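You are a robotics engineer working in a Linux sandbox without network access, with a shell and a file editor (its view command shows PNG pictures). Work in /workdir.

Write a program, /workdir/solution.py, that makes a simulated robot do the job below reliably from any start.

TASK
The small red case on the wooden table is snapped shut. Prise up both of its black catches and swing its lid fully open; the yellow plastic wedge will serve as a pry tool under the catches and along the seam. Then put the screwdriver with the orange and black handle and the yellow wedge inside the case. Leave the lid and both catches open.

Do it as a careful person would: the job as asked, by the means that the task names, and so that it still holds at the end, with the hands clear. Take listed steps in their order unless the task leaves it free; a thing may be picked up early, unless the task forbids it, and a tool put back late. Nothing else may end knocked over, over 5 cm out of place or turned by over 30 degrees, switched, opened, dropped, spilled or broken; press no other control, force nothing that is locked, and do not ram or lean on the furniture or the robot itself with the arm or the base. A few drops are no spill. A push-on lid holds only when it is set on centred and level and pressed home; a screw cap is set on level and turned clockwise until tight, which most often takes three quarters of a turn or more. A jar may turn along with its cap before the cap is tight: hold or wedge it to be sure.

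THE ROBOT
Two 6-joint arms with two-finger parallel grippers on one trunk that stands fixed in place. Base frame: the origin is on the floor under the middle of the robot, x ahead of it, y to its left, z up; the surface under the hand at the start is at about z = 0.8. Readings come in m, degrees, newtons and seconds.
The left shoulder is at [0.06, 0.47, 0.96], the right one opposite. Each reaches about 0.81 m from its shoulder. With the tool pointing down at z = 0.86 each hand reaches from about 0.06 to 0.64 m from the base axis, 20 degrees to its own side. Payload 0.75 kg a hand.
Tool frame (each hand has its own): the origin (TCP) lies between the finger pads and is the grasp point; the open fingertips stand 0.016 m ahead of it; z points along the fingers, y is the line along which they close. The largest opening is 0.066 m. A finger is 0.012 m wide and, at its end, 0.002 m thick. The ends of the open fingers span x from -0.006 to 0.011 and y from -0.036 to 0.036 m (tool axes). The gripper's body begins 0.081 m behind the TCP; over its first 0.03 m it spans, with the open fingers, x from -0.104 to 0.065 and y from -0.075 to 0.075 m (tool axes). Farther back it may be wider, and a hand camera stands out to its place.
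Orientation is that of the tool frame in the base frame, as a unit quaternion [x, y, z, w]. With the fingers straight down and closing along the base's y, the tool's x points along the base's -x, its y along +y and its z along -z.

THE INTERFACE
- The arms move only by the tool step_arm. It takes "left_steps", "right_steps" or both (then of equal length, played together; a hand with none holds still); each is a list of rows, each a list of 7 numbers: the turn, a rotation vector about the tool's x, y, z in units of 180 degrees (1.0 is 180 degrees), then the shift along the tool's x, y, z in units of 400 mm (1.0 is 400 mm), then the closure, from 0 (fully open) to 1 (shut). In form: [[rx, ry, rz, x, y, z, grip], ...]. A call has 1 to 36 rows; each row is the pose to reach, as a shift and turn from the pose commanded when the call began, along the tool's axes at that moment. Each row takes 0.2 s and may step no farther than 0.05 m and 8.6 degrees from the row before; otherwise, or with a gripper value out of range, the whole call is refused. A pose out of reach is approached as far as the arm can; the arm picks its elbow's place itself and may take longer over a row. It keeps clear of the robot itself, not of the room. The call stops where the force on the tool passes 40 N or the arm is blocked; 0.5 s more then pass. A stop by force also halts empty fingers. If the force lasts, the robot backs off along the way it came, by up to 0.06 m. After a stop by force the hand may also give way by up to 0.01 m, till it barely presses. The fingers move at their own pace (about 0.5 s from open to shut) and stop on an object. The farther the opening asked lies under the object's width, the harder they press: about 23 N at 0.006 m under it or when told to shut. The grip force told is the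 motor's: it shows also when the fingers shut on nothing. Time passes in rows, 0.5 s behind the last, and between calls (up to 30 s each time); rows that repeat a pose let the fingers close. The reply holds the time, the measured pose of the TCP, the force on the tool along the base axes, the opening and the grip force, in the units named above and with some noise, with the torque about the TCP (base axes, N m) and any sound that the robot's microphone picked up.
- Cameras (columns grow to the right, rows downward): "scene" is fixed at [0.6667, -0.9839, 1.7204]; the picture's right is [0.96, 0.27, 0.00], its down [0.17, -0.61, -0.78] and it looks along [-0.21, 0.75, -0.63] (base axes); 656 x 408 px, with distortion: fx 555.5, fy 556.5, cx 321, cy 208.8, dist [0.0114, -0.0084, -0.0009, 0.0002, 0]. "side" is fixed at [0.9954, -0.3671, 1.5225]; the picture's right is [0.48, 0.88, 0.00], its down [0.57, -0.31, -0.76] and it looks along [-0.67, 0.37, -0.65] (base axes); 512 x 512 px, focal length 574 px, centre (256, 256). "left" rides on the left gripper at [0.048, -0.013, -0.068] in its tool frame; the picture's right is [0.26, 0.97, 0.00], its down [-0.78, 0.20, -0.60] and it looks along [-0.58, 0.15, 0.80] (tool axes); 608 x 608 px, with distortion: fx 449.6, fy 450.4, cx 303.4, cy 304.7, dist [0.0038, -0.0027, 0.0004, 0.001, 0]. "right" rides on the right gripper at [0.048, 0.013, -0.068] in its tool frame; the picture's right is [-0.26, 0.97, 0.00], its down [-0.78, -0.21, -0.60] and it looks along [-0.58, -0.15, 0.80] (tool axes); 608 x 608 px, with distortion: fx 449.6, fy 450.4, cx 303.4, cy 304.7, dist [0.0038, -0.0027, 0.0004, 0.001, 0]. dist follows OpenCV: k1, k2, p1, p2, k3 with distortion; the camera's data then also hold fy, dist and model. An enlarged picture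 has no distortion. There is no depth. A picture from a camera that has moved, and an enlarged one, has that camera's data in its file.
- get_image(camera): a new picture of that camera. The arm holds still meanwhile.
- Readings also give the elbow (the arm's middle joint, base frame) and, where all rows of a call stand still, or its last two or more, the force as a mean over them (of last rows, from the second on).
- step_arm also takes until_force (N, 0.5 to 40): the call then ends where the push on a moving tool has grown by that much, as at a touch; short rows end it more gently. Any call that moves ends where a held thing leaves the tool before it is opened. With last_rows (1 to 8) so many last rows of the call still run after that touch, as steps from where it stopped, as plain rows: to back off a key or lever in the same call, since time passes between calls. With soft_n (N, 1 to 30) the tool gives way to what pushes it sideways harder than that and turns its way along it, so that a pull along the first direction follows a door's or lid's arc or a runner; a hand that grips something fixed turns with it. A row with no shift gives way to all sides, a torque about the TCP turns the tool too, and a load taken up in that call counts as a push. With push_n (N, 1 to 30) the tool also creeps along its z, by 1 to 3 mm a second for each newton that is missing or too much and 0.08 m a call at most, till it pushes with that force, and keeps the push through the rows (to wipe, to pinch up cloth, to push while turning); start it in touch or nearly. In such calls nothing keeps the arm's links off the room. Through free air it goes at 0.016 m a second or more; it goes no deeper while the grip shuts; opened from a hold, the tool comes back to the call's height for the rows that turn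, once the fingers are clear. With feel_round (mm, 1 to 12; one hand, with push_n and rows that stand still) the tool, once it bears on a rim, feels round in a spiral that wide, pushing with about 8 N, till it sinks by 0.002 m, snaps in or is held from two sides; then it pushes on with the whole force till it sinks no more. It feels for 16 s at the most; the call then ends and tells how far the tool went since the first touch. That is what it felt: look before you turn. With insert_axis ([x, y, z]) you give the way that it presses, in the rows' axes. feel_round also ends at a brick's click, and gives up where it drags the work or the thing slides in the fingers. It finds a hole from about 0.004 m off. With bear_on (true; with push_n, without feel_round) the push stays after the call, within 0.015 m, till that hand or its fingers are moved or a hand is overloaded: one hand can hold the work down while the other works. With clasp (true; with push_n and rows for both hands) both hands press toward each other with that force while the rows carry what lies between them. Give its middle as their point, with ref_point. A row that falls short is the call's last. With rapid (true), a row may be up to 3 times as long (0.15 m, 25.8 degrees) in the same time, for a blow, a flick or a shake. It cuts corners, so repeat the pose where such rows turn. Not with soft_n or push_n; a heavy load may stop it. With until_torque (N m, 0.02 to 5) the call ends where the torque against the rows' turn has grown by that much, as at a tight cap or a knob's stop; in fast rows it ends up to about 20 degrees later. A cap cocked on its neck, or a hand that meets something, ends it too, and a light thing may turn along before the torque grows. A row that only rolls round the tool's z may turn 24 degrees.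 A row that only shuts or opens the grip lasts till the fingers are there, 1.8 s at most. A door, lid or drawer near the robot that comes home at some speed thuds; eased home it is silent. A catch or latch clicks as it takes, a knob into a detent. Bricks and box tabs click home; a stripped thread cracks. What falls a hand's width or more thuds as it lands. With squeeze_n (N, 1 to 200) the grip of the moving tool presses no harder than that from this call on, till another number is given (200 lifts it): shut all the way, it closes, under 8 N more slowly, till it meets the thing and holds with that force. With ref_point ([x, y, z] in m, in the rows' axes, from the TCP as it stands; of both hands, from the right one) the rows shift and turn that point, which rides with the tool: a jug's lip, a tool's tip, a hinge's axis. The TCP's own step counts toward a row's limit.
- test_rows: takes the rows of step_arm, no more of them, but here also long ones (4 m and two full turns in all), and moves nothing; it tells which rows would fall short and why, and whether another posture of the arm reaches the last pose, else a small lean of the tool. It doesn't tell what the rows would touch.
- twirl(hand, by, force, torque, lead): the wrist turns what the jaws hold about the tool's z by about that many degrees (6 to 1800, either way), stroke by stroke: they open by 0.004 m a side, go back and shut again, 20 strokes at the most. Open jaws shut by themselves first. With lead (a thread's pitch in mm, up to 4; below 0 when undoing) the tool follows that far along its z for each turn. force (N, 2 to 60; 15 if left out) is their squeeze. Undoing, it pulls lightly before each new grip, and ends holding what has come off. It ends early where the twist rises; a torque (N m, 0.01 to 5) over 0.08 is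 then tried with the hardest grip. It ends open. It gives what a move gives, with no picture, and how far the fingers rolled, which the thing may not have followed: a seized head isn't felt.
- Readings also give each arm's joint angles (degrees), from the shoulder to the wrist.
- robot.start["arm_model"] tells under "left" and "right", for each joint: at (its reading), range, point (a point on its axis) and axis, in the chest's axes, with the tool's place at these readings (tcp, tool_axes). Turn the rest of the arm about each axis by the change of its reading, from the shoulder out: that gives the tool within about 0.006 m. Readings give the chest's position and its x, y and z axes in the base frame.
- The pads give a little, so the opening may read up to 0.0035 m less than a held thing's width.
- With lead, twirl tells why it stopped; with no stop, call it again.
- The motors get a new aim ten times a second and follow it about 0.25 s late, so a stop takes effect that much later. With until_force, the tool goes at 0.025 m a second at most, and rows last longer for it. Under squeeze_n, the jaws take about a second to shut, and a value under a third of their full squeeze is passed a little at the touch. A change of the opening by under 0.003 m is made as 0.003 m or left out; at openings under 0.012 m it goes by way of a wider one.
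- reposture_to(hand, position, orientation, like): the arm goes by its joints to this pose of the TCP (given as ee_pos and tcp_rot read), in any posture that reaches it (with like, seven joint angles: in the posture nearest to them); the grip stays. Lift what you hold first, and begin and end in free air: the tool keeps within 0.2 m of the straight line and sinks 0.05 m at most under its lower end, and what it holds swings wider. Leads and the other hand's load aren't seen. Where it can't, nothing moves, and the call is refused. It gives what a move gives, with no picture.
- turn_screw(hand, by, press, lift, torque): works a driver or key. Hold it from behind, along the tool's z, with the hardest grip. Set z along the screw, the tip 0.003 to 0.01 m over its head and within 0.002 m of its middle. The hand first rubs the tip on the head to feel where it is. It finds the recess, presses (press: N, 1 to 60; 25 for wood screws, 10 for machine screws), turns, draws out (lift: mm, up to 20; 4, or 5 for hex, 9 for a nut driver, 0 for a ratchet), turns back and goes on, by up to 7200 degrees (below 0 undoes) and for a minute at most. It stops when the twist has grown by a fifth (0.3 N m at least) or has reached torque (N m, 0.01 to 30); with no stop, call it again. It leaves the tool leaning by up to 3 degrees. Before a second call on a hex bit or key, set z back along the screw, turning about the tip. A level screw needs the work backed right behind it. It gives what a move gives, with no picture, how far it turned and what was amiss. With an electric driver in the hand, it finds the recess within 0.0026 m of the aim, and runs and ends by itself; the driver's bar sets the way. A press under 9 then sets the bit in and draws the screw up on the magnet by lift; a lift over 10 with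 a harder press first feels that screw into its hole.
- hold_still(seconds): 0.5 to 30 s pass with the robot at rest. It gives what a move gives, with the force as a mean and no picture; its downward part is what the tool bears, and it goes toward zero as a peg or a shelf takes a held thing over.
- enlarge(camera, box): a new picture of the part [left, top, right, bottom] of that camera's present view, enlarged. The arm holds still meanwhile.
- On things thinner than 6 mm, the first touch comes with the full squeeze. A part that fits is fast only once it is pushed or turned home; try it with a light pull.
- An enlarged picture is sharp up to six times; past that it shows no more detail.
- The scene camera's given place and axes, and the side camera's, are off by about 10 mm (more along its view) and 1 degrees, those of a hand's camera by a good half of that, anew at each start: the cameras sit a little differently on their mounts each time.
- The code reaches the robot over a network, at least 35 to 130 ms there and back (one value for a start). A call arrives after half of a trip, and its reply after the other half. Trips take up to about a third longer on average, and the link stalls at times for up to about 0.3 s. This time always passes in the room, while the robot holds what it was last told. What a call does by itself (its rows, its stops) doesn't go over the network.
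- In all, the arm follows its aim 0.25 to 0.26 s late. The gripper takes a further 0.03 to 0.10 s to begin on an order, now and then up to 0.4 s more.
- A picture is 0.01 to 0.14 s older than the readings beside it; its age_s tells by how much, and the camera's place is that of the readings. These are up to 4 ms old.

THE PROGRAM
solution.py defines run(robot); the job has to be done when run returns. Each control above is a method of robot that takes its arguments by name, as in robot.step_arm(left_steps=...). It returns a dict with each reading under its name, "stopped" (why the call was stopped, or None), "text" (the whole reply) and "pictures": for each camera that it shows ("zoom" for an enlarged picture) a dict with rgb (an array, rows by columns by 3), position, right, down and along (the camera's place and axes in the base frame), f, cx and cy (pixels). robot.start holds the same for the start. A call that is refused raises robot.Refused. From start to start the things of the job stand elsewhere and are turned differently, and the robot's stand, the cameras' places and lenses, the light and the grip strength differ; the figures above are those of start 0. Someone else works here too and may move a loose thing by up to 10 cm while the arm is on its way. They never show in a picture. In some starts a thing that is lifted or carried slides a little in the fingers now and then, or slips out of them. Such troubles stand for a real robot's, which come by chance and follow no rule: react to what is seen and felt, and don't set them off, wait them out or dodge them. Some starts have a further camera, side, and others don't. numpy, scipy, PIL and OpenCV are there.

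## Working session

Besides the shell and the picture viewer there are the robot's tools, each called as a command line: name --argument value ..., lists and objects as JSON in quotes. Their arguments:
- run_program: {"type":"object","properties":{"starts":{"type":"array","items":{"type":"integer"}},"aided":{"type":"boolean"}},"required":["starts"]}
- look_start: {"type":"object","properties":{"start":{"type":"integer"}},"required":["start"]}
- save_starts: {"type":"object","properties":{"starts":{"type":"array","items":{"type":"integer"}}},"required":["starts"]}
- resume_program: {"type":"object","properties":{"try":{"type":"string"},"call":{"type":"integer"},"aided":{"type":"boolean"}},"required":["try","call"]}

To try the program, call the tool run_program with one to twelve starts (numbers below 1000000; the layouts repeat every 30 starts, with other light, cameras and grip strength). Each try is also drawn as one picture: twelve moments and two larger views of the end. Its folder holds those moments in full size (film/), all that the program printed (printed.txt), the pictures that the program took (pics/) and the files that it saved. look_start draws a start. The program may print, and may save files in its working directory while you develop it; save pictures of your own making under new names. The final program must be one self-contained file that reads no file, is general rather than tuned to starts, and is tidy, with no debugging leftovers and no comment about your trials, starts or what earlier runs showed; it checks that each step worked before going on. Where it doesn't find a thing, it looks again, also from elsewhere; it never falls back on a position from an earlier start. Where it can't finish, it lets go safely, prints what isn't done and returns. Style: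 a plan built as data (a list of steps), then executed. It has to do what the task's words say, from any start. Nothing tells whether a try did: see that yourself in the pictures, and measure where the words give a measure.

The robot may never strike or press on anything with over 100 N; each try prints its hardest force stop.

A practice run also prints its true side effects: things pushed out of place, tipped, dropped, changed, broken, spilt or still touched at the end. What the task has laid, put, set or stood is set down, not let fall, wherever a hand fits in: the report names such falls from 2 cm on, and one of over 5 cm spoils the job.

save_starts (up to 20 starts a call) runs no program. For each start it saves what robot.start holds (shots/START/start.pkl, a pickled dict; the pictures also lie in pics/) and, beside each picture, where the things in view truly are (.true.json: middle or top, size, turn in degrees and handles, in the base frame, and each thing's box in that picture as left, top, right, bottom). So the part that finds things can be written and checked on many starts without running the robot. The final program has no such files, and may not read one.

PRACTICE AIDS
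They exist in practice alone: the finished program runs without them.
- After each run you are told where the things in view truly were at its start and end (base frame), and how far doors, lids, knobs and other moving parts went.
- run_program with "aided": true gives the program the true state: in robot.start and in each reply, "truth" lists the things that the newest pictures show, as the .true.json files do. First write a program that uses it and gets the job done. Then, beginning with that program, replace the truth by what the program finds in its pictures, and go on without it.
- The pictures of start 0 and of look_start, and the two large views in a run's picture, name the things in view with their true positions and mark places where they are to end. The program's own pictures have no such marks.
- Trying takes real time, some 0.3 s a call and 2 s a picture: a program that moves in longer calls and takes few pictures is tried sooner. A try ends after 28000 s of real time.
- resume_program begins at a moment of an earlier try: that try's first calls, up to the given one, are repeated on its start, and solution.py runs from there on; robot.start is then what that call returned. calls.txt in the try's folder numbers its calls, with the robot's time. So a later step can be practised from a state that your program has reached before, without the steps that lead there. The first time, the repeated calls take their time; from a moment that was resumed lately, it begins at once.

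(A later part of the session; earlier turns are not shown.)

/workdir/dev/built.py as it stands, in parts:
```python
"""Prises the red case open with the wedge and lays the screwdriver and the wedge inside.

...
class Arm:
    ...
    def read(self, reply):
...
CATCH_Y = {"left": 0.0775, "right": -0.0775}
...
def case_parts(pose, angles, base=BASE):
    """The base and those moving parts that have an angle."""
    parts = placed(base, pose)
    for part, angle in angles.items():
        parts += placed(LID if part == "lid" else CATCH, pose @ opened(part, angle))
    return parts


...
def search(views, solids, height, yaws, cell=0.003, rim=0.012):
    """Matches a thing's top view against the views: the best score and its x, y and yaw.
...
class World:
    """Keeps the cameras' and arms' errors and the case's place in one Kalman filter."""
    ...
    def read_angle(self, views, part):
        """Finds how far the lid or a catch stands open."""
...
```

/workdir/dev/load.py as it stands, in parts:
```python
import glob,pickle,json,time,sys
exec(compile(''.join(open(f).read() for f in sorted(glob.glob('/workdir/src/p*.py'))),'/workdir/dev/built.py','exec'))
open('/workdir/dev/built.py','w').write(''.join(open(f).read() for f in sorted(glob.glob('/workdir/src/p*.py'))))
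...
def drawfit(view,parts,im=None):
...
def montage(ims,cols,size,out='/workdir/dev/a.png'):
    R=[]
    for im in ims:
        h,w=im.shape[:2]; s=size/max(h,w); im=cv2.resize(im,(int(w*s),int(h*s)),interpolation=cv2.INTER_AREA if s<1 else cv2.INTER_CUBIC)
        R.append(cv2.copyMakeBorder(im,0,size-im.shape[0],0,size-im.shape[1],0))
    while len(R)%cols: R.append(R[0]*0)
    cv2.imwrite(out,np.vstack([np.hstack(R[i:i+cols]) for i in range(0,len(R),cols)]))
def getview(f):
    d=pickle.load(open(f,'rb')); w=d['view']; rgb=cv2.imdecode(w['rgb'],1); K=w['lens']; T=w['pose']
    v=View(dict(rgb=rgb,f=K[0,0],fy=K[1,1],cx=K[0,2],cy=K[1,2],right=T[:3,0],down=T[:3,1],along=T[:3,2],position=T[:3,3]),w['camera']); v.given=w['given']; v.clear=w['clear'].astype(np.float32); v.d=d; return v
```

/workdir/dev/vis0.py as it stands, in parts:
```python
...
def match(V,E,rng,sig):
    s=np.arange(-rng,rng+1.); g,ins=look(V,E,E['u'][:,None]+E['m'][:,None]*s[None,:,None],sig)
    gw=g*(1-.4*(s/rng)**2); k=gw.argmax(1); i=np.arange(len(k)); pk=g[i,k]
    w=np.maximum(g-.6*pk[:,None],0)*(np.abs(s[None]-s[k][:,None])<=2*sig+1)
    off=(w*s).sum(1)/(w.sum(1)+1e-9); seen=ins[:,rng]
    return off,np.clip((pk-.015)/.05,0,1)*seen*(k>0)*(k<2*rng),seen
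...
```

```bash
cd /workdir && sed -n 331,372p runs/029_start182/out.txt | cut -c1-200; sed -n 308,373p runs/029_start198/out.txt | cut -c1-200; ls runs/029_start182
```

```text
== step 9 put the wedge inside at call 242, t 494 real 1059s
  [243] t499 r n10 to [ 0.506 -0.056  0.928] err [ 1.8 -1.6  0.9] dq [-0.3 -0.3  0.4  0.3 -0.5 -0.1] F [-20. -23.  -4.] op20.9 L80.0 R80.0 lid105.0 case[0.525, 0.048] -89.0 
  [244] t501 r n3 to [ 0.506 -0.056  0.888] err [ 0.7  1.7 -0.9] dq [-0.   0.2 -0.2  0.2 -0.4  0. ] F [5. 5. 7.] op20.9 L80.0 R80.0 lid105.0 case[0.525, 0.048] -89.0 
** SCEN inside right wall call 245
  [246] t505 r n4 to [ 0.506 -0.056  0.948] err [ 0.3  1.5 -0.8] dq [ 0.1  0.5 -0.8  0.1  0.3  0. ] F [ -2.  -3. -10.] op35.9 L80.0 R80.0 lid105.0 case[0.525, 0.048] -89.0 
  [249] t511 r n14 to [ 0.36 -0.47  1.09] err [-1.3  1.   1.8] dq [-0.  -0.7  0.3  0.3 -0.4  0. ] F [15.  1.  6.] op43.8 L80.0 R80.0 lid105.0 case[0.525, 0.048] -89.0 
  [251] t527 l n38 to [0.49  0.071 1.007] err [ 2.7  2.  -3.4] dq [-0.4  0.3  0.   0.  -0.1 -0.4] F [-14.  19.  -5.] op52.4 L80.0 R80.0 lid105.0 case[0.525, 0.048] -89.0 
  [253] t530 l n6 to [0.49  0.095 1.003] err [-0.1 -0.4 -0.3] dq [ 0.1 -0.1  0.3 -0.4 -0.5  0.5] F [ 15. -17.   2.] op52.4 L80.0 R80.0 lid105.0 case[0.525, 0.048] -89.0 
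    fit#123 sight_case left@254 found 163 share 0.82 x [-0.001 -0.002 -0.004  0.001  0.001  0.   ]
    learn innov [0.5 1.3 0.2] [-0.  -0.1 -0.2] chi 5 case [0.525 0.051 1.246]
    fit#124 sight_case left@254 found 143 share 0.81 x [ 0.003 -0.002 -0.008  0.001  0.001 -0.   ]
    learn innov [ 0.6  0.3 -0.2] [ 0.1 -0.1 -0.5] chi 7 case [0.525 0.051 1.303]
  [255] t534 l n12 to [0.36 0.47 1.09] err [-1.1  0.7  3.3] dq [-0.1 -0.3 -0.3 -0.1  0.4 -0.3] F [15. -1.  7.] op52.4 L80.0 R80.0 lid105.0 case[0.525, 0.048] -89.0 
    search ['scene', 'side'] 1 0.67 [ 0.558 -0.056  0.   ]
  [258] t541 r n26 to [ 0.523 -0.139  0.971] err [-0.2 -0.2 -1.3] dq [-0.  -0.   0.3 -0.  -0.2  0.2] F [-21. -15.  -5.] op43.8 L80.0 R80.0 lid105.0 case[0.525, 0.048] -89.0 
    search ['right'] 1 0.38 [ 0.558 -0.041  0.   ]
    fit#125 fit right@259 found 52 share 0.96 x [0.002 0.004 2.441]
    fit#126 fit right@259 found 52 share 0.96 x [ 0.002 -0.011  2.443]
    fit#127 fit right@259 found 48 share 0.84 x [ 0.    -0.012 -7.16 ]
    fit#128 fit right@259 found 47 share 0.80 x [0.001 0.003 1.751]
    fit#129 fit right@259 found 52 share 0.47 x [ 0.001 -0.003 -1.895]
    fit#130 fit right@259 found 56 share 0.51 x [ 0.001 -0.002  6.463]
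  [260] t545 r n7 to [ 0.4   -0.166  1.051] err [ 0.7 -0.3  3.3] dq [-0.2 -0.4  0.   0.2 -0.3 -0.1] F [13. 14.  5.] op43.8 L80.0 R80.0 lid105.0 case[0.525, 0.048] -89.0 
  [262] t548 r n5 to [ 0.52  -0.163  1.051] err [-0.3  0.9 -1.5] dq [ 0.1  0.1  0.2 -0.1 -0.2  0.2] F [-20. -16. -10.] op43.8 L80.0 R80.0 lid105.0 case[0.525, 0.048] -89.0 
  [264] t550 r n3 to [ 0.526 -0.132  0.972] err [0.8 1.  1.6] dq [ 0.2  0.5 -1.3 -0.5  0.9  0.2] F [-24. -17.  -8.] op43.8 L80.0 R80.0 lid105.0 case[0.525, 0.048] -89.0 
    search ['right'] 1 0.46 [ 0.558 -0.041  0.   ]
    fit#131 fit right@265 found 54 share 0.96 x [0.    0.    0.006]
    fit#132 fit right@265 found 53 share 0.48 x [0.001 0.001 2.266]
    fit#133 fit right@265 found 50 share 0.45 x [0.001 0.002 2.233]
    fit#134 fit right@265 found 50 share 0.78 x [ 0.    -0.    -0.259]
    fit#135 fit right@265 found 55 share 0.50 x [ 0.002 -0.005 -1.874]
    fit#136 fit right@265 found 65 share 0.59 x [ 0.001 -0.004  6.289]
  [266] t554 r n2 to [ 0.524 -0.123  0.975] err [-0.5  0.1  1.3] dq [ 0.  -0.5  0.6  0.1 -0.6  0.2] F [26. 18.  5.] op43.8 L80.0 R80.0 lid105.0 case[0.525, 0.048] -89.0 
    search ['right'] 1 0.55 [ 0.558 -0.044  0.   ]
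    fit#137 fit right@267 found 56 share 0.98 x [-0.    -0.    -0.027]
    fit#138 fit right@267 found 35 share 0.47 x [ 0.001 -0.005 10.64 ]
    fit#139 fit right@267 found 33 share 0.37 x [ 0.001 -0.     6.227]
    fit#140 fit right@267 found 72 share 0.76 x [0.    0.001 0.019]
    fit#141 fit right@267 found 78 share 0.71 x [ 0.002 -0.006 -1.678]
    fit#142 fit right@267 found 65 share 0.72 x [ 0.    -0.008 -5.343]
  [268] t558 r n12 to [ 0.36 -0.47  1.09] err [-0.4 -0.9  2.2] dq [-0.1 -0.3 -0.1 -0.1  0.  -0.3] F [15.  1.  7.] op43.8 L80.0 R80.0 lid105.0 case[0.525, 0.048] -89.0 
== end 10 at call 268, real 1171s
== step 9 put the wedge inside at call 225, t 489 real 1007s
  [226] t494 r n10 to [ 0.483 -0.144  0.907] err [ 1.9 -1.1  0.4] dq [-0.3  0.2 -0.4  0.2  0.2  0.4] F [-18. -13.  -3.] op20.8 L80.0 R80.0 lid105.0 case[0.521, -0.02] -89.0 
  [227] t496 r n3 to [ 0.483 -0.144  0.867] err [ 0.7 -0.   0.2] dq [-0.   0.1 -0.2 -0.   0.1 -0.1] F [2. 1. 6.] op20.8 L80.0 R80.0 lid105.0 case[0.521, -0.02] -89.0 
** SCEN on rim call 228
  [229] t500 r n4 to [ 0.483 -0.144  0.927] err [-0.3  0.1 -1.6] dq [-0.   0.1  0.   0.1 -0.  -0.1] F [ 1.  1. -9.] op35.7 L80.0 R80.0 lid105.0 case[0.521, -0.02] -89.0 
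  [232] t506 r n12 to [ 0.36 -0.47  1.09] err [-1.8  0.3  1.8] dq [-0.2 -0.6  0.2  0.4 -0.1 -0.2] F [14.  1.  5.] op43.8 L80.0 R80.0 lid105.0 case[0.521, -0.02] -89.0 
  [235] t523 l n36 to [0.461 0.025 0.993] err [-0.4 -1.4 -0.6] dq [ 0.1  0.   0.1  0.1 -0.3  0.2] F [-12.  19.  -4.] op52.2 L80.0 R80.0 lid105.0 case[0.521, -0.02] -89.0 
  [237] t526 l n7 to [0.48  0.026 0.995] err [-0.1 -1.1 -0.7] dq [ 0.   0.2 -0.1  0.2 -0.1 -0.1] F [ 14. -18.   1.] op52.2 L80.0 R80.0 lid105.0 case[0.521, -0.02] -89.0 
    fit#107 sight_case left@238 found 153 share 0.81 x [ 0.     0.002 -0.005 -0.     0.002  0.   ]
    learn innov [0.2 2.1 0.5] [ 0.   0.1 -0.3] chi 9 case [ 0.515 -0.023 -0.124]
    fit#108 sight_case left@238 found 147 share 0.84 x [ 0.001 -0.001 -0.008  0.001  0.001  0.   ]
    learn innov [0.4 0.3 0.1] [ 0.1 -0.1 -0.5] chi 7 case [ 0.515 -0.023 -0.066]
  [239] t530 l n13 to [0.36 0.47 1.09] err [-0.8  0.6  1.7] dq [-0.1 -0.4  0.1 -0.1 -0.1 -0. ] F [13. -1.  4.] op52.2 L80.0 R80.0 lid105.0 case[0.521, -0.02] -89.0 
    search ['scene'] 1 0.69 [ 0.537 -0.137  0.   ]
  [241] t537 r n25 to [ 0.532 -0.187  0.976] err [ 0.8  0.5 -0.3] dq [ 0.1  0.3 -0.5 -0.2  0.2  0.1] F [-17. -10.  -3.] op43.8 L80.0 R80.0 lid105.0 case[0.521, -0.02] -89.0 
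    search ['right'] 1 0.4 [ 0.534 -0.137  0.   ]
    fit#109 fit right@242 found 47 share 0.98 x [-0.001  0.003 -0.428]
    fit#110 fit right@242 found 47 share 0.98 x [ 0.002  0.003 -0.429]
    fit#111 fit right@242 found 46 share 0.90 x [ 0.003  0.002 -7.285]
    fit#112 fit right@242 found 51 share 1.00 x [0.002 0.004 0.218]
    fit#113 fit right@242 found 51 share 1.00 x [0.005 0.004 0.221]
    fit#114 fit right@242 found 50 share 0.86 x [ 0.004  0.003 -7.984]
  [243] t542 r n11 to [ 0.384 -0.234  1.054] err [-0.6 -1.1  0.9] dq [ 0.1 -0.4  0.4 -0.5 -0.3  0.3] F [13. 10.  5.] op43.8 L80.0 R80.0 lid105.0 case[0.521, -0.02] -89.0 
  [245] t544 r n5 to [ 0.504 -0.234  1.054] err [-0.4  0.1 -1.7] dq [-0.   0.   0.2  0.2 -0.1  0.3] F [-15.  -9.  -8.] op43.8 L80.0 R80.0 lid105.0 case[0.521, -0.02] -89.0 
  [247] t547 r n6 to [ 0.531 -0.173  0.978] err [-0.9  0.9  0.5] dq [ 0.2 -0.3  0.4 -0.1 -0.3 -0.2] F [-22. -12.  -7.] op43.8 L80.0 R80.0 lid105.0 case[0.521, -0.02] -89.0 
    search ['right'] 1 0.45 [ 0.534 -0.137  0.   ]
    fit#115 fit right@248 found 49 share 0.96 x [-0.003 -0.002 -1.561]
    fit#116 fit right@248 found 49 share 0.96 x [ 0.002  0.002 -1.343]
    fit#117 fit right@248 found 49 share 0.89 x [ 0.003  0.001 -6.213]
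    fit#118 fit right@248 found 56 share 0.97 x [0.    0.    0.088]
    fit#119 fit right@248 found 56 share 0.97 x [0.005 0.004 0.309]
    fit#120 fit right@248 found 54 share 0.71 x [ 0.004  0.003 -7.88 ]
  [250] t554 r n16 to [ 0.487 -0.129  0.924] err [-0.4 -1.1 -1.8] dq [ 0.   0.1  0.1 -0.1  0.1 -0.1] F [-1. -1.  3.] op11.8 L80.0 R80.0 lid105.0 case[0.521, -0.02] -89.0 
  [251] t556 r n6 to [ 0.487 -0.129  0.859] err [-0.9 -0.   1.1] dq [ 0.  -0.2  0.2  0.1  0.1 -0.3] F [3. 3. 6.] op11.8 L80.0 R80.0 lid105.0 case[0.521, -0.02] -89.0 
  [252] t560 r n12 to [ 0.481 -0.09   0.844] err [-0.4 -1.8 -6. ] dq [-0.2  0.5  0.2  0.3 -0.1  0. ] F [-18. -21.   0.] op11.8 L80.0 R80.0 lid105.0 case[0.521, -0.02] -89.0 
  [253] t562 r n4 to [ 0.481 -0.091  0.908] err [ 0.8 -0.  -2.6] dq [-0.1  0.7 -0.9  0.1  0.5  0.1] F [ 1.  0. -9.] op11.8 L80.0 R80.0 lid105.0 case[0.521, -0.02] -89.0 
  [254] t567 r n14 to [ 0.514 -0.158  0.975] err [-0.   0.8 -2.5] dq [ 0.1  0.2  0.  -0.1 -0.2  0.2] F [24. 16.  4.] op11.8 L80.0 R80.0 lid105.0 case[0.521, -0.02] -89.0 
    search ['right'] 1 0.6 [ 0.54  -0.122  0.   ]
    fit#121 fit right@255 found 0 share 0.00 x [0. 0. 0.]
    fit#122 fit right@255 found 44 share 1.00 x [-0.    -0.003  2.949]
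    fit#123 fit right@255 found 42 share 0.95 x [-0.001 -0.003 -3.299]
    fit#124 fit right@255 found 0 share 0.00 x [0. 0. 0.]
    fit#125 fit right@255 found 38 share 0.49 x [-0.    -0.001  3.73 ]
    fit#126 fit right@255 found 32 share 0.52 x [-0.    -0.007  6.871]
  [257] t573 r n13 to [ 0.486 -0.125  0.909] err [ 0.5 -1.1 -2. ] dq [-0.2  0.1  0.3  0.1 -0.3 -0.5] F [18. 16. -1.] op11.8 L80.0 R80.0 lid105.0 case[0.521, -0.02] -89.0 
  [258] t576 r n6 to [ 0.486 -0.125  0.844] err [-0.3 -0.3  0.8] dq [-0.  -0.1  0.   0.2  0.1  0.2] F [2. 2. 6.] op11.8 L80.0 R80.0 lid105.0 case[0.521, -0.02] -89.0 
  [259] t579 r n12 to [ 0.479 -0.085  0.829] err [ 0.2 -3.3 -5.2] dq [-0.2  0.6 -0.1 -0.2  0.4  0.4] F [-14. -16.   3.] op11.7 L80.0 R80.0 lid105.0 case[0.521, -0.019] -89.0 
  [260] t581 r n4 to [ 0.479 -0.089  0.894] err [0.2 1.3 1.4] dq [ 0.1  0.1 -0.5 -0.   0.3  0.5] F [10. 11. -5.] op11.8 L80.0 R80.0 lid105.0 case[0.521, -0.019] -89.0 
  [261] t585 r n14 to [ 0.515 -0.147  0.976] err [-0.5  0.5 -0.6] dq [ 0.2  0.3 -0.4 -0.2  0.4  0.5] F [ 2.  3. -7.] op11.8 L80.0 R80.0 lid105.0 case[0.521, -0.019] -89.0 
    search ['right'] 1 0.62 [ 0.537 -0.122  0.   ]
    fit#127 fit right@262 found 0 share 0.00 x [0. 0. 0.]
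    fit#128 fit right@262 found 73 share 1.00 x [ 0.     0.    -0.796]
    fit#129 fit right@262 found 61 share 0.75 x [ 0.     0.    -0.882]
    fit#130 fit right@262 found 0 share 0.00 x [0. 0. 0.]
    fit#131 fit right@262 found 28 share 0.36 x [ 0.001 -0.002  7.85 ]
    fit#132 fit right@262 found 52 share 0.59 x [ 0.    -0.006  3.346]
  [263] t588 r n1 to [ 0.524 -0.18   0.976] err [-1.3  0.9 -2.3] dq [ 0.1  0.1  0.2  0.1 -0.  -0.3] F [23. 14.  2.] op11.8 L80.0 R80.0 lid105.0 case[0.521, -0.019] -89.0 
    search ['right'] 1 0.55 [ 0.537 -0.122  0.   ]
    fit#133 fit right@264 found 51 share 1.00 x [ 0.    -0.001  0.331]
    fit#134 fit right@264 found 51 share 1.00 x [ 0.    -0.001 -0.462]
    fit#135 fit right@264 found 53 share 0.93 x [-0.    -0.002 -7.813]
    fit#136 fit right@264 found 50 share 0.63 x [ 0.001 -0.     0.788]
    fit#137 fit right@264 found 50 share 0.63 x [ 0.001 -0.    -0.007]
    fit#138 fit right@264 found 53 share 0.75 x [-0.    -0.001 -8.232]
  [265] t593 r n12 to [ 0.36 -0.47  1.09] err [-0.7 -1.2  1.7] dq [-0.1 -0.4  0.1 -0.1 -0.2 -0.3] F [14.  0.  5.] op11.8 L80.0 R80.0 lid105.0 case[0.521, -0.019] -89.0 
== end 10 at call 265, real 1198s
__pycache__
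built.py
calls.txt
film
film.png
fits
out.txt
pics
printed.txt
solution.py
state_0.pkl
state_1.pkl
state_10.pkl
state_2.pkl
state_3.pkl
state_4.pkl
state_5.pkl
state_6.pkl
state_7.pkl
state_8.pkl
state_9.pkl
texts.txt
views
```

```bash
cd /workdir && cat > dev/v.py <<'E'
import sys; sys.path.insert(0,'/workdir/dev')
from load import *
ims=[]
for a in sys.argv[1:]:
    r,n=a.split(':')
    for k in n.split(','):
        f=glob.glob(f'/workdir/runs/{r}/views/{int(k):03d}_*.pkl')[0]; v=getview(f); im=v.rgb[:,:,::-1].copy()
        cv2.putText(im,a.split(':')[0][-3:]+' '+k,(5,25),0,.8,(255,255,255),2); ims.append(im)
        t=v.d['truth']; print(r,k,{n:(t[n].get('centre'),t[n].get('yaw')) for n in t if 'wedge' in n or 'screwdriver' in n})
montage(ims,min(3,len(ims)),500)
E
python dev/v.py 029_start198:242,255,262 029_start182:259,265,267
```

```text
029_start198 242 {'cross screwdriver': ([0.581, -0.011, 0.82], -81.0), 'tile wedge': ([0.506, -0.125, 0.816], -175.0)}
029_start198 255 {'cross screwdriver': ([0.581, -0.011, 0.82], -81.0), 'tile wedge': ([0.505, -0.12, 0.806], -177.0)}
029_start198 262 {'cross screwdriver': ([0.581, -0.011, 0.82], -81.0), 'tile wedge': ([0.503, -0.118, 0.806], -180.0)}
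029_start182 259 {'cross screwdriver': ([0.595, 0.038, 0.813], -80.0), 'tile wedge': ([0.517, -0.057, 0.812], -178.0)}
029_start182 265 {'cross screwdriver': ([0.595, 0.038, 0.813], -80.0), 'tile wedge': ([0.517, -0.057, 0.812], -178.0)}
029_start182 267 {'cross screwdriver': ([0.595, 0.038, 0.813], -80.0), 'tile wedge': ([0.517, -0.057, 0.812], -178.0)}
```

View /workdir/dev/a.png

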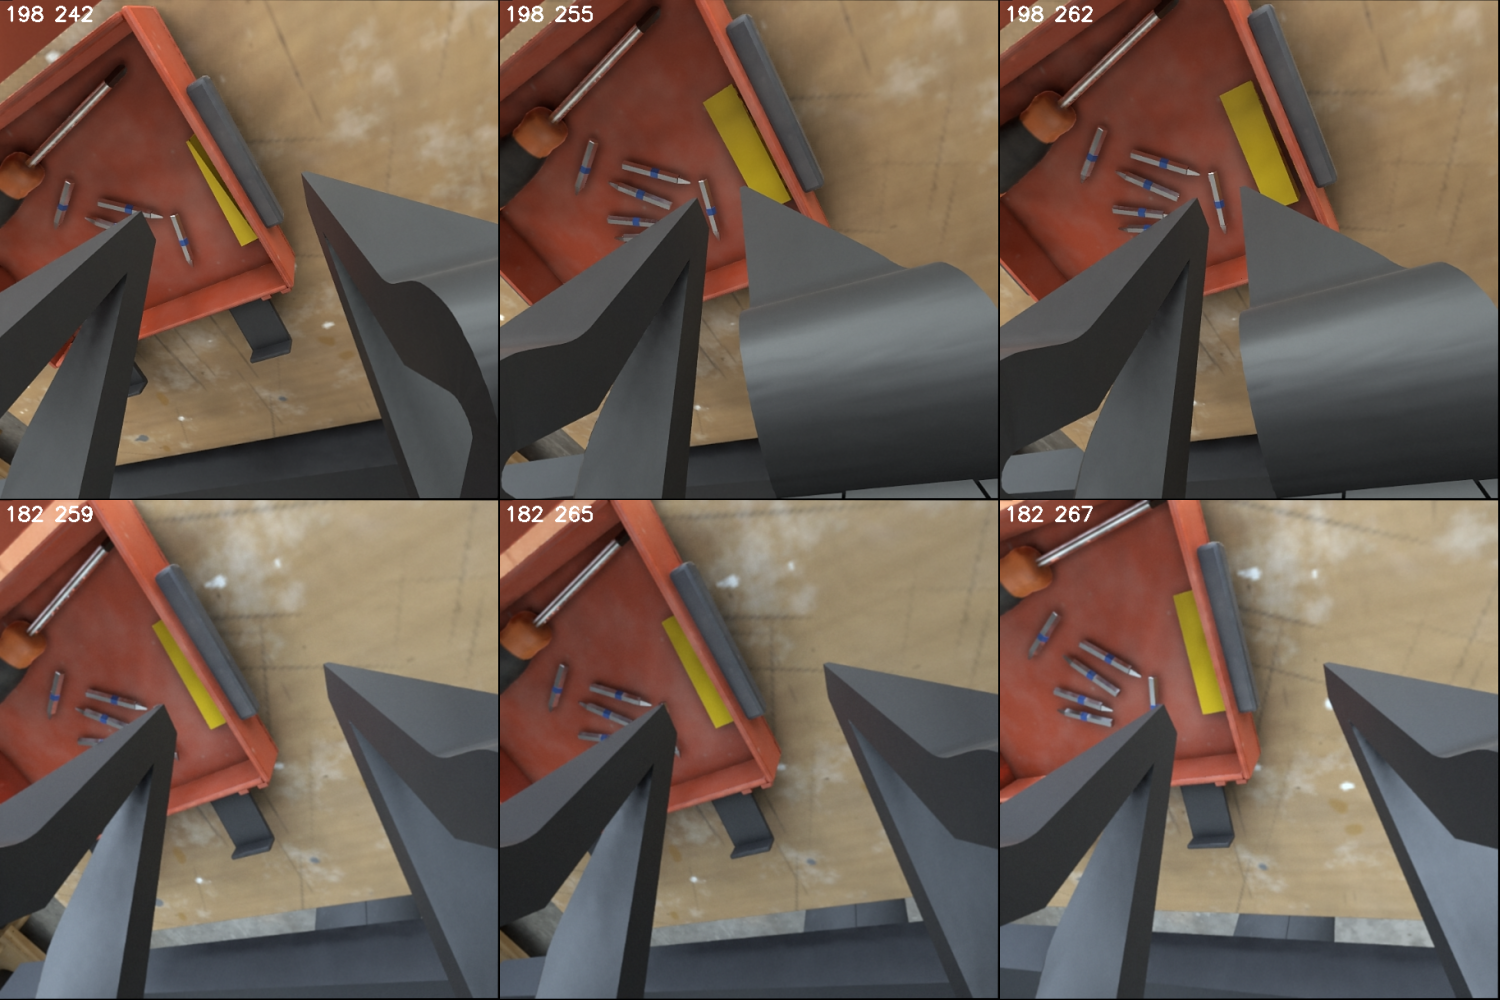

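```bash
cd /workdir && cat > dev/t42.py <<'E'
import re,glob,pickle,sys
for d in sorted(glob.glob('/workdir/runs/02[6-9]_*')):
    try: L=open(d+'/out.txt').read().split('\n')
    except: continue
    for l in L:
        m=re.match(r'\s+\[(\d+)\] t\d+ ([lr]) n(1[0-9]|9) to (\[.*?\]) err (\[.*?\]).*op(1[12]\.\d)',l)
        if m and float(m.group(4).strip('[]').split()[2])<.87:
            n=int(m.group(1)); fs=sorted(glob.glob(d+'/views/*.pkl')); k=[int(f.split('/')[-1][:3]) for f in fs]
            b=[f for f,i in zip(fs,k) if i<n][-1]; a=[f for f,i in zip(fs,k) if i>n][:1]
            nm='tile wedge' if m.group(2)=='r' else 'cross screwdriver'
            g=lambda f:(lambda t:(t.get('centre'),t.get('yaw')))(pickle.load(open(f,'rb'))['truth'].get(nm,{}))
            print(d[-12:],n,m.group(2),m.group(4),m.group(5),g(b),'->',[g(x) for x in a])
E
python dev/t42.py
```

```text
029_start181 292 l [0.437 0.059 0.859] [ 2.2  4.2 -1.2] ([0.391, 0.091, 0.839], -175.0) -> [([0.402, 0.034, 0.835], -143.0)]
029_start183 121 r [ 0.307 -0.101  0.847] [ 0.7 -0.3 -3.8] ([0.35, -0.084, 0.823], 81.0) -> [([0.347, -0.083, 0.822], 90.0)]
029_start183 131 r [ 0.304 -0.092  0.824] [10.5  4.4 15. ] ([0.347, -0.083, 0.822], 90.0) -> [([0.315, -0.093, 0.823], 96.0)]
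029_start183 308 l [0.427 0.133 0.847] [-1.8  1.4 -5.8] ([0.497, 0.094, 0.815], 0.0) -> [([0.497, 0.113, 0.816], 9.0)]
029_start183 315 l [0.429 0.142 0.847] [-1.6  2.3 -4.5] ([0.497, 0.113, 0.816], 9.0) -> [([0.492, 0.14, 0.811], 18.0)]
029_start185 242 l [0.447 0.08  0.851] [-1.  -0.1 -0.1] ([0.413, 0.026, 0.821], -91.0) -> [([0.426, 0.025, 0.817], -96.0)]
029_start187 234 l [0.388 0.024 0.851] [-1.2  3.  -7.7] ([0.357, -0.026, 0.82], -96.0) -> [([0.366, -0.032, 0.82], -89.0)]
029_start187 241 l [0.393 0.023 0.851] [-1.8  2.  -5.2] ([0.366, -0.032, 0.82], -89.0) -> [([0.386, -0.032, 0.821], -85.0)]
029_start190 155 r [ 0.306 -0.085  0.85 ] [ 0.9 -2.9 -4.5] ([0.349, -0.076, 0.825], -72.0) -> [([0.336, -0.088, 0.824], -94.0)]
029_start194 282 r [ 0.447 -0.04   0.829] [ 4.7 -3.5  5.6] ([0.467, -0.084, 0.812], 180.0) -> [([0.463, -0.049, 0.812], 179.0)]
029_start197 256 r [ 0.428 -0.053  0.83 ] [ 5.  -4.3  5. ] ([0.448, -0.108, 0.849], 180.0) -> [([0.458, -0.057, 0.806], 179.0)]
029_start198 252 r [ 0.481 -0.09   0.844] [-0.4 -1.8 -6. ] ([0.506, -0.125, 0.816], -175.0) -> [([0.505, -0.12, 0.806], -177.0)]
029_start198 259 r [ 0.479 -0.085  0.829] [ 0.2 -3.3 -5.2] ([0.505, -0.12, 0.806], -177.0) -> [([0.503, -0.118, 0.806], -180.0)]
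```

```bash
cd /workdir && cp -r src dev/src_029 && cat > dev/t43.py <<'E'
import sys; sys.path.insert(0,'/workdir/dev')
from load import *
import re
ims=[]
for d in sorted(glob.glob('/workdir/runs/029_*')):
    L=open(d+'/out.txt').read().split('\n')
    fs=sorted(glob.glob(d+'/views/*.pkl')); k=[int(f.split('/')[-1][:3]) for f in fs]
    a=[int(re.search(r'call (\d+)',l).group(1)) for l in L if l.startswith(('== step 7','== step 8'))]
    left=[i for i,f in enumerate(fs) if f.endswith('left.pkl') and a[0]<k[i]<=a[1]]
    for i in left:
        group=[fs[i]]+[f for f in fs[i-2:i] if f.endswith(('scene.pkl','side.pkl'))]
        views=[getview(f) for f in group]; D=views[0].d; t=D['truth']
        w=World.__new__(World); w.state=D['state']; w.lying={}; w.angles=dict(lid=t['bit case lid']['now'],left=80,right=80)
        res=[]
        for vs in (views,views[:1]):
          for side in CATCH_Y:
            try: w.read_angle(vs,side); res.append(w.angles[side])
            except Trouble: res.append(None)
        print(d[-3:],k[i],len(views),'truth',t['bit case left catch']['now'],t['bit case right catch']['now'],t['bit case lid']['now'],'all',res[:2],'hand',res[2:])
        if d[-3:] in('192','194','182'): ims.append(drawfit(views[0],case_parts(w.case,w.angles)))
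montage(ims,3,500)
E
python dev/t43.py
```

```text
181 215 3 truth 80.0 80.0 -0.0 all [np.float64(80.0), np.float64(80.0)] hand [np.float64(80.0), np.float64(80.0)]
181 247 3 truth 80.0 80.0 105.0 all [np.float64(75.0), np.float64(80.0)] hand [np.float64(75.0), np.float64(80.0)]
182 152 3 truth 80.0 80.0 -0.0 all [np.float64(80.0), np.float64(80.0)] hand [np.float64(80.0), np.float64(80.0)]
182 184 3 truth 80.0 80.0 105.0 all [np.float64(75.0), np.float64(77.5)] hand [np.float64(75.0), np.float64(75.0)]
183 240 2 truth 80.0 80.0 -0.0 all [np.float64(75.0), np.float64(80.0)] hand [np.float64(75.0), None]
183 264 3 truth 80.0 80.0 105.0 all [np.float64(70.0), np.float64(80.0)] hand [np.float64(72.5), None]
185 166 3 truth 80.0 80.0 -0.0 all [np.float64(80.0), np.float64(80.0)] hand [np.float64(75.0), np.float64(75.0)]
185 199 3 truth 80.0 80.0 105.0 all [np.float64(80.0), np.float64(77.5)] hand [np.float64(75.0), np.float64(75.0)]
186 152 3 truth 80.0 80.0 -0.0 all [np.float64(80.0), np.float64(80.0)] hand [np.float64(75.0), np.float64(80.0)]
186 184 3 truth 80.0 80.0 105.0 all [np.float64(70.0), np.float64(75.0)] hand [None, np.float64(70.0)]
187 170 2 truth 80.0 80.0 -0.0 all [np.float64(80.0), np.float64(77.5)] hand [np.float64(80.0), np.float64(77.5)]
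187 194 3 truth 80.0 80.0 105.0 all [np.float64(75.0), np.float64(75.0)] hand [np.float64(75.0), np.float64(72.5)]
189 133 2 truth 80.0 80.0 -0.0 all [np.float64(80.0), np.float64(80.0)] hand [np.float64(80.0), np.float64(80.0)]
189 157 3 truth 80.0 80.0 105.0 all [np.float64(77.5), np.float64(80.0)] hand [np.float64(77.5), np.float64(80.0)]
190 270 3 truth 80.0 80.0 -0.0 all [np.float64(80.0), np.float64(80.0)] hand [np.float64(80.0), None]
190 302 3 truth 80.0 80.0 105.0 all [np.float64(77.5), np.float64(80.0)] hand [np.float64(75.0), np.float64(72.5)]
192 166 2 truth 80.0 19.8 -0.0 all [np.float64(80.0), np.float64(20.0)] hand [np.float64(80.0), np.float64(20.0)]
192 190 3 truth 80.0 19.9 105.0 all [np.float64(80.0), np.float64(17.5)] hand [np.float64(75.0), np.float64(17.5)]
194 179 3 truth 80.0 37.7 -0.0 all [np.float64(80.0), np.float64(37.5)] hand [np.float64(80.0), np.float64(37.5)]
194 211 3 truth 80.0 37.9 105.0 all [np.float64(80.0), np.float64(40.0)] hand [np.float64(80.0), np.float64(37.5)]
197 117 2 truth 80.0 80.0 -0.0 all [np.float64(80.0), np.float64(80.0)] hand [np.float64(75.0), np.float64(77.5)]
197 141 3 truth 80.0 80.0 105.0 all [np.float64(72.5), np.float64(80.0)] hand [np.float64(72.5), np.float64(67.5)]
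198 136 2 truth 80.0 80.0 -0.0 all [np.float64(80.0), np.float64(80.0)] hand [np.float64(80.0), np.float64(80.0)]
198 160 3 truth 80.0 80.0 105.0 all [np.float64(80.0), np.float64(80.0)] hand [np.float64(80.0), np.float64(80.0)]
```

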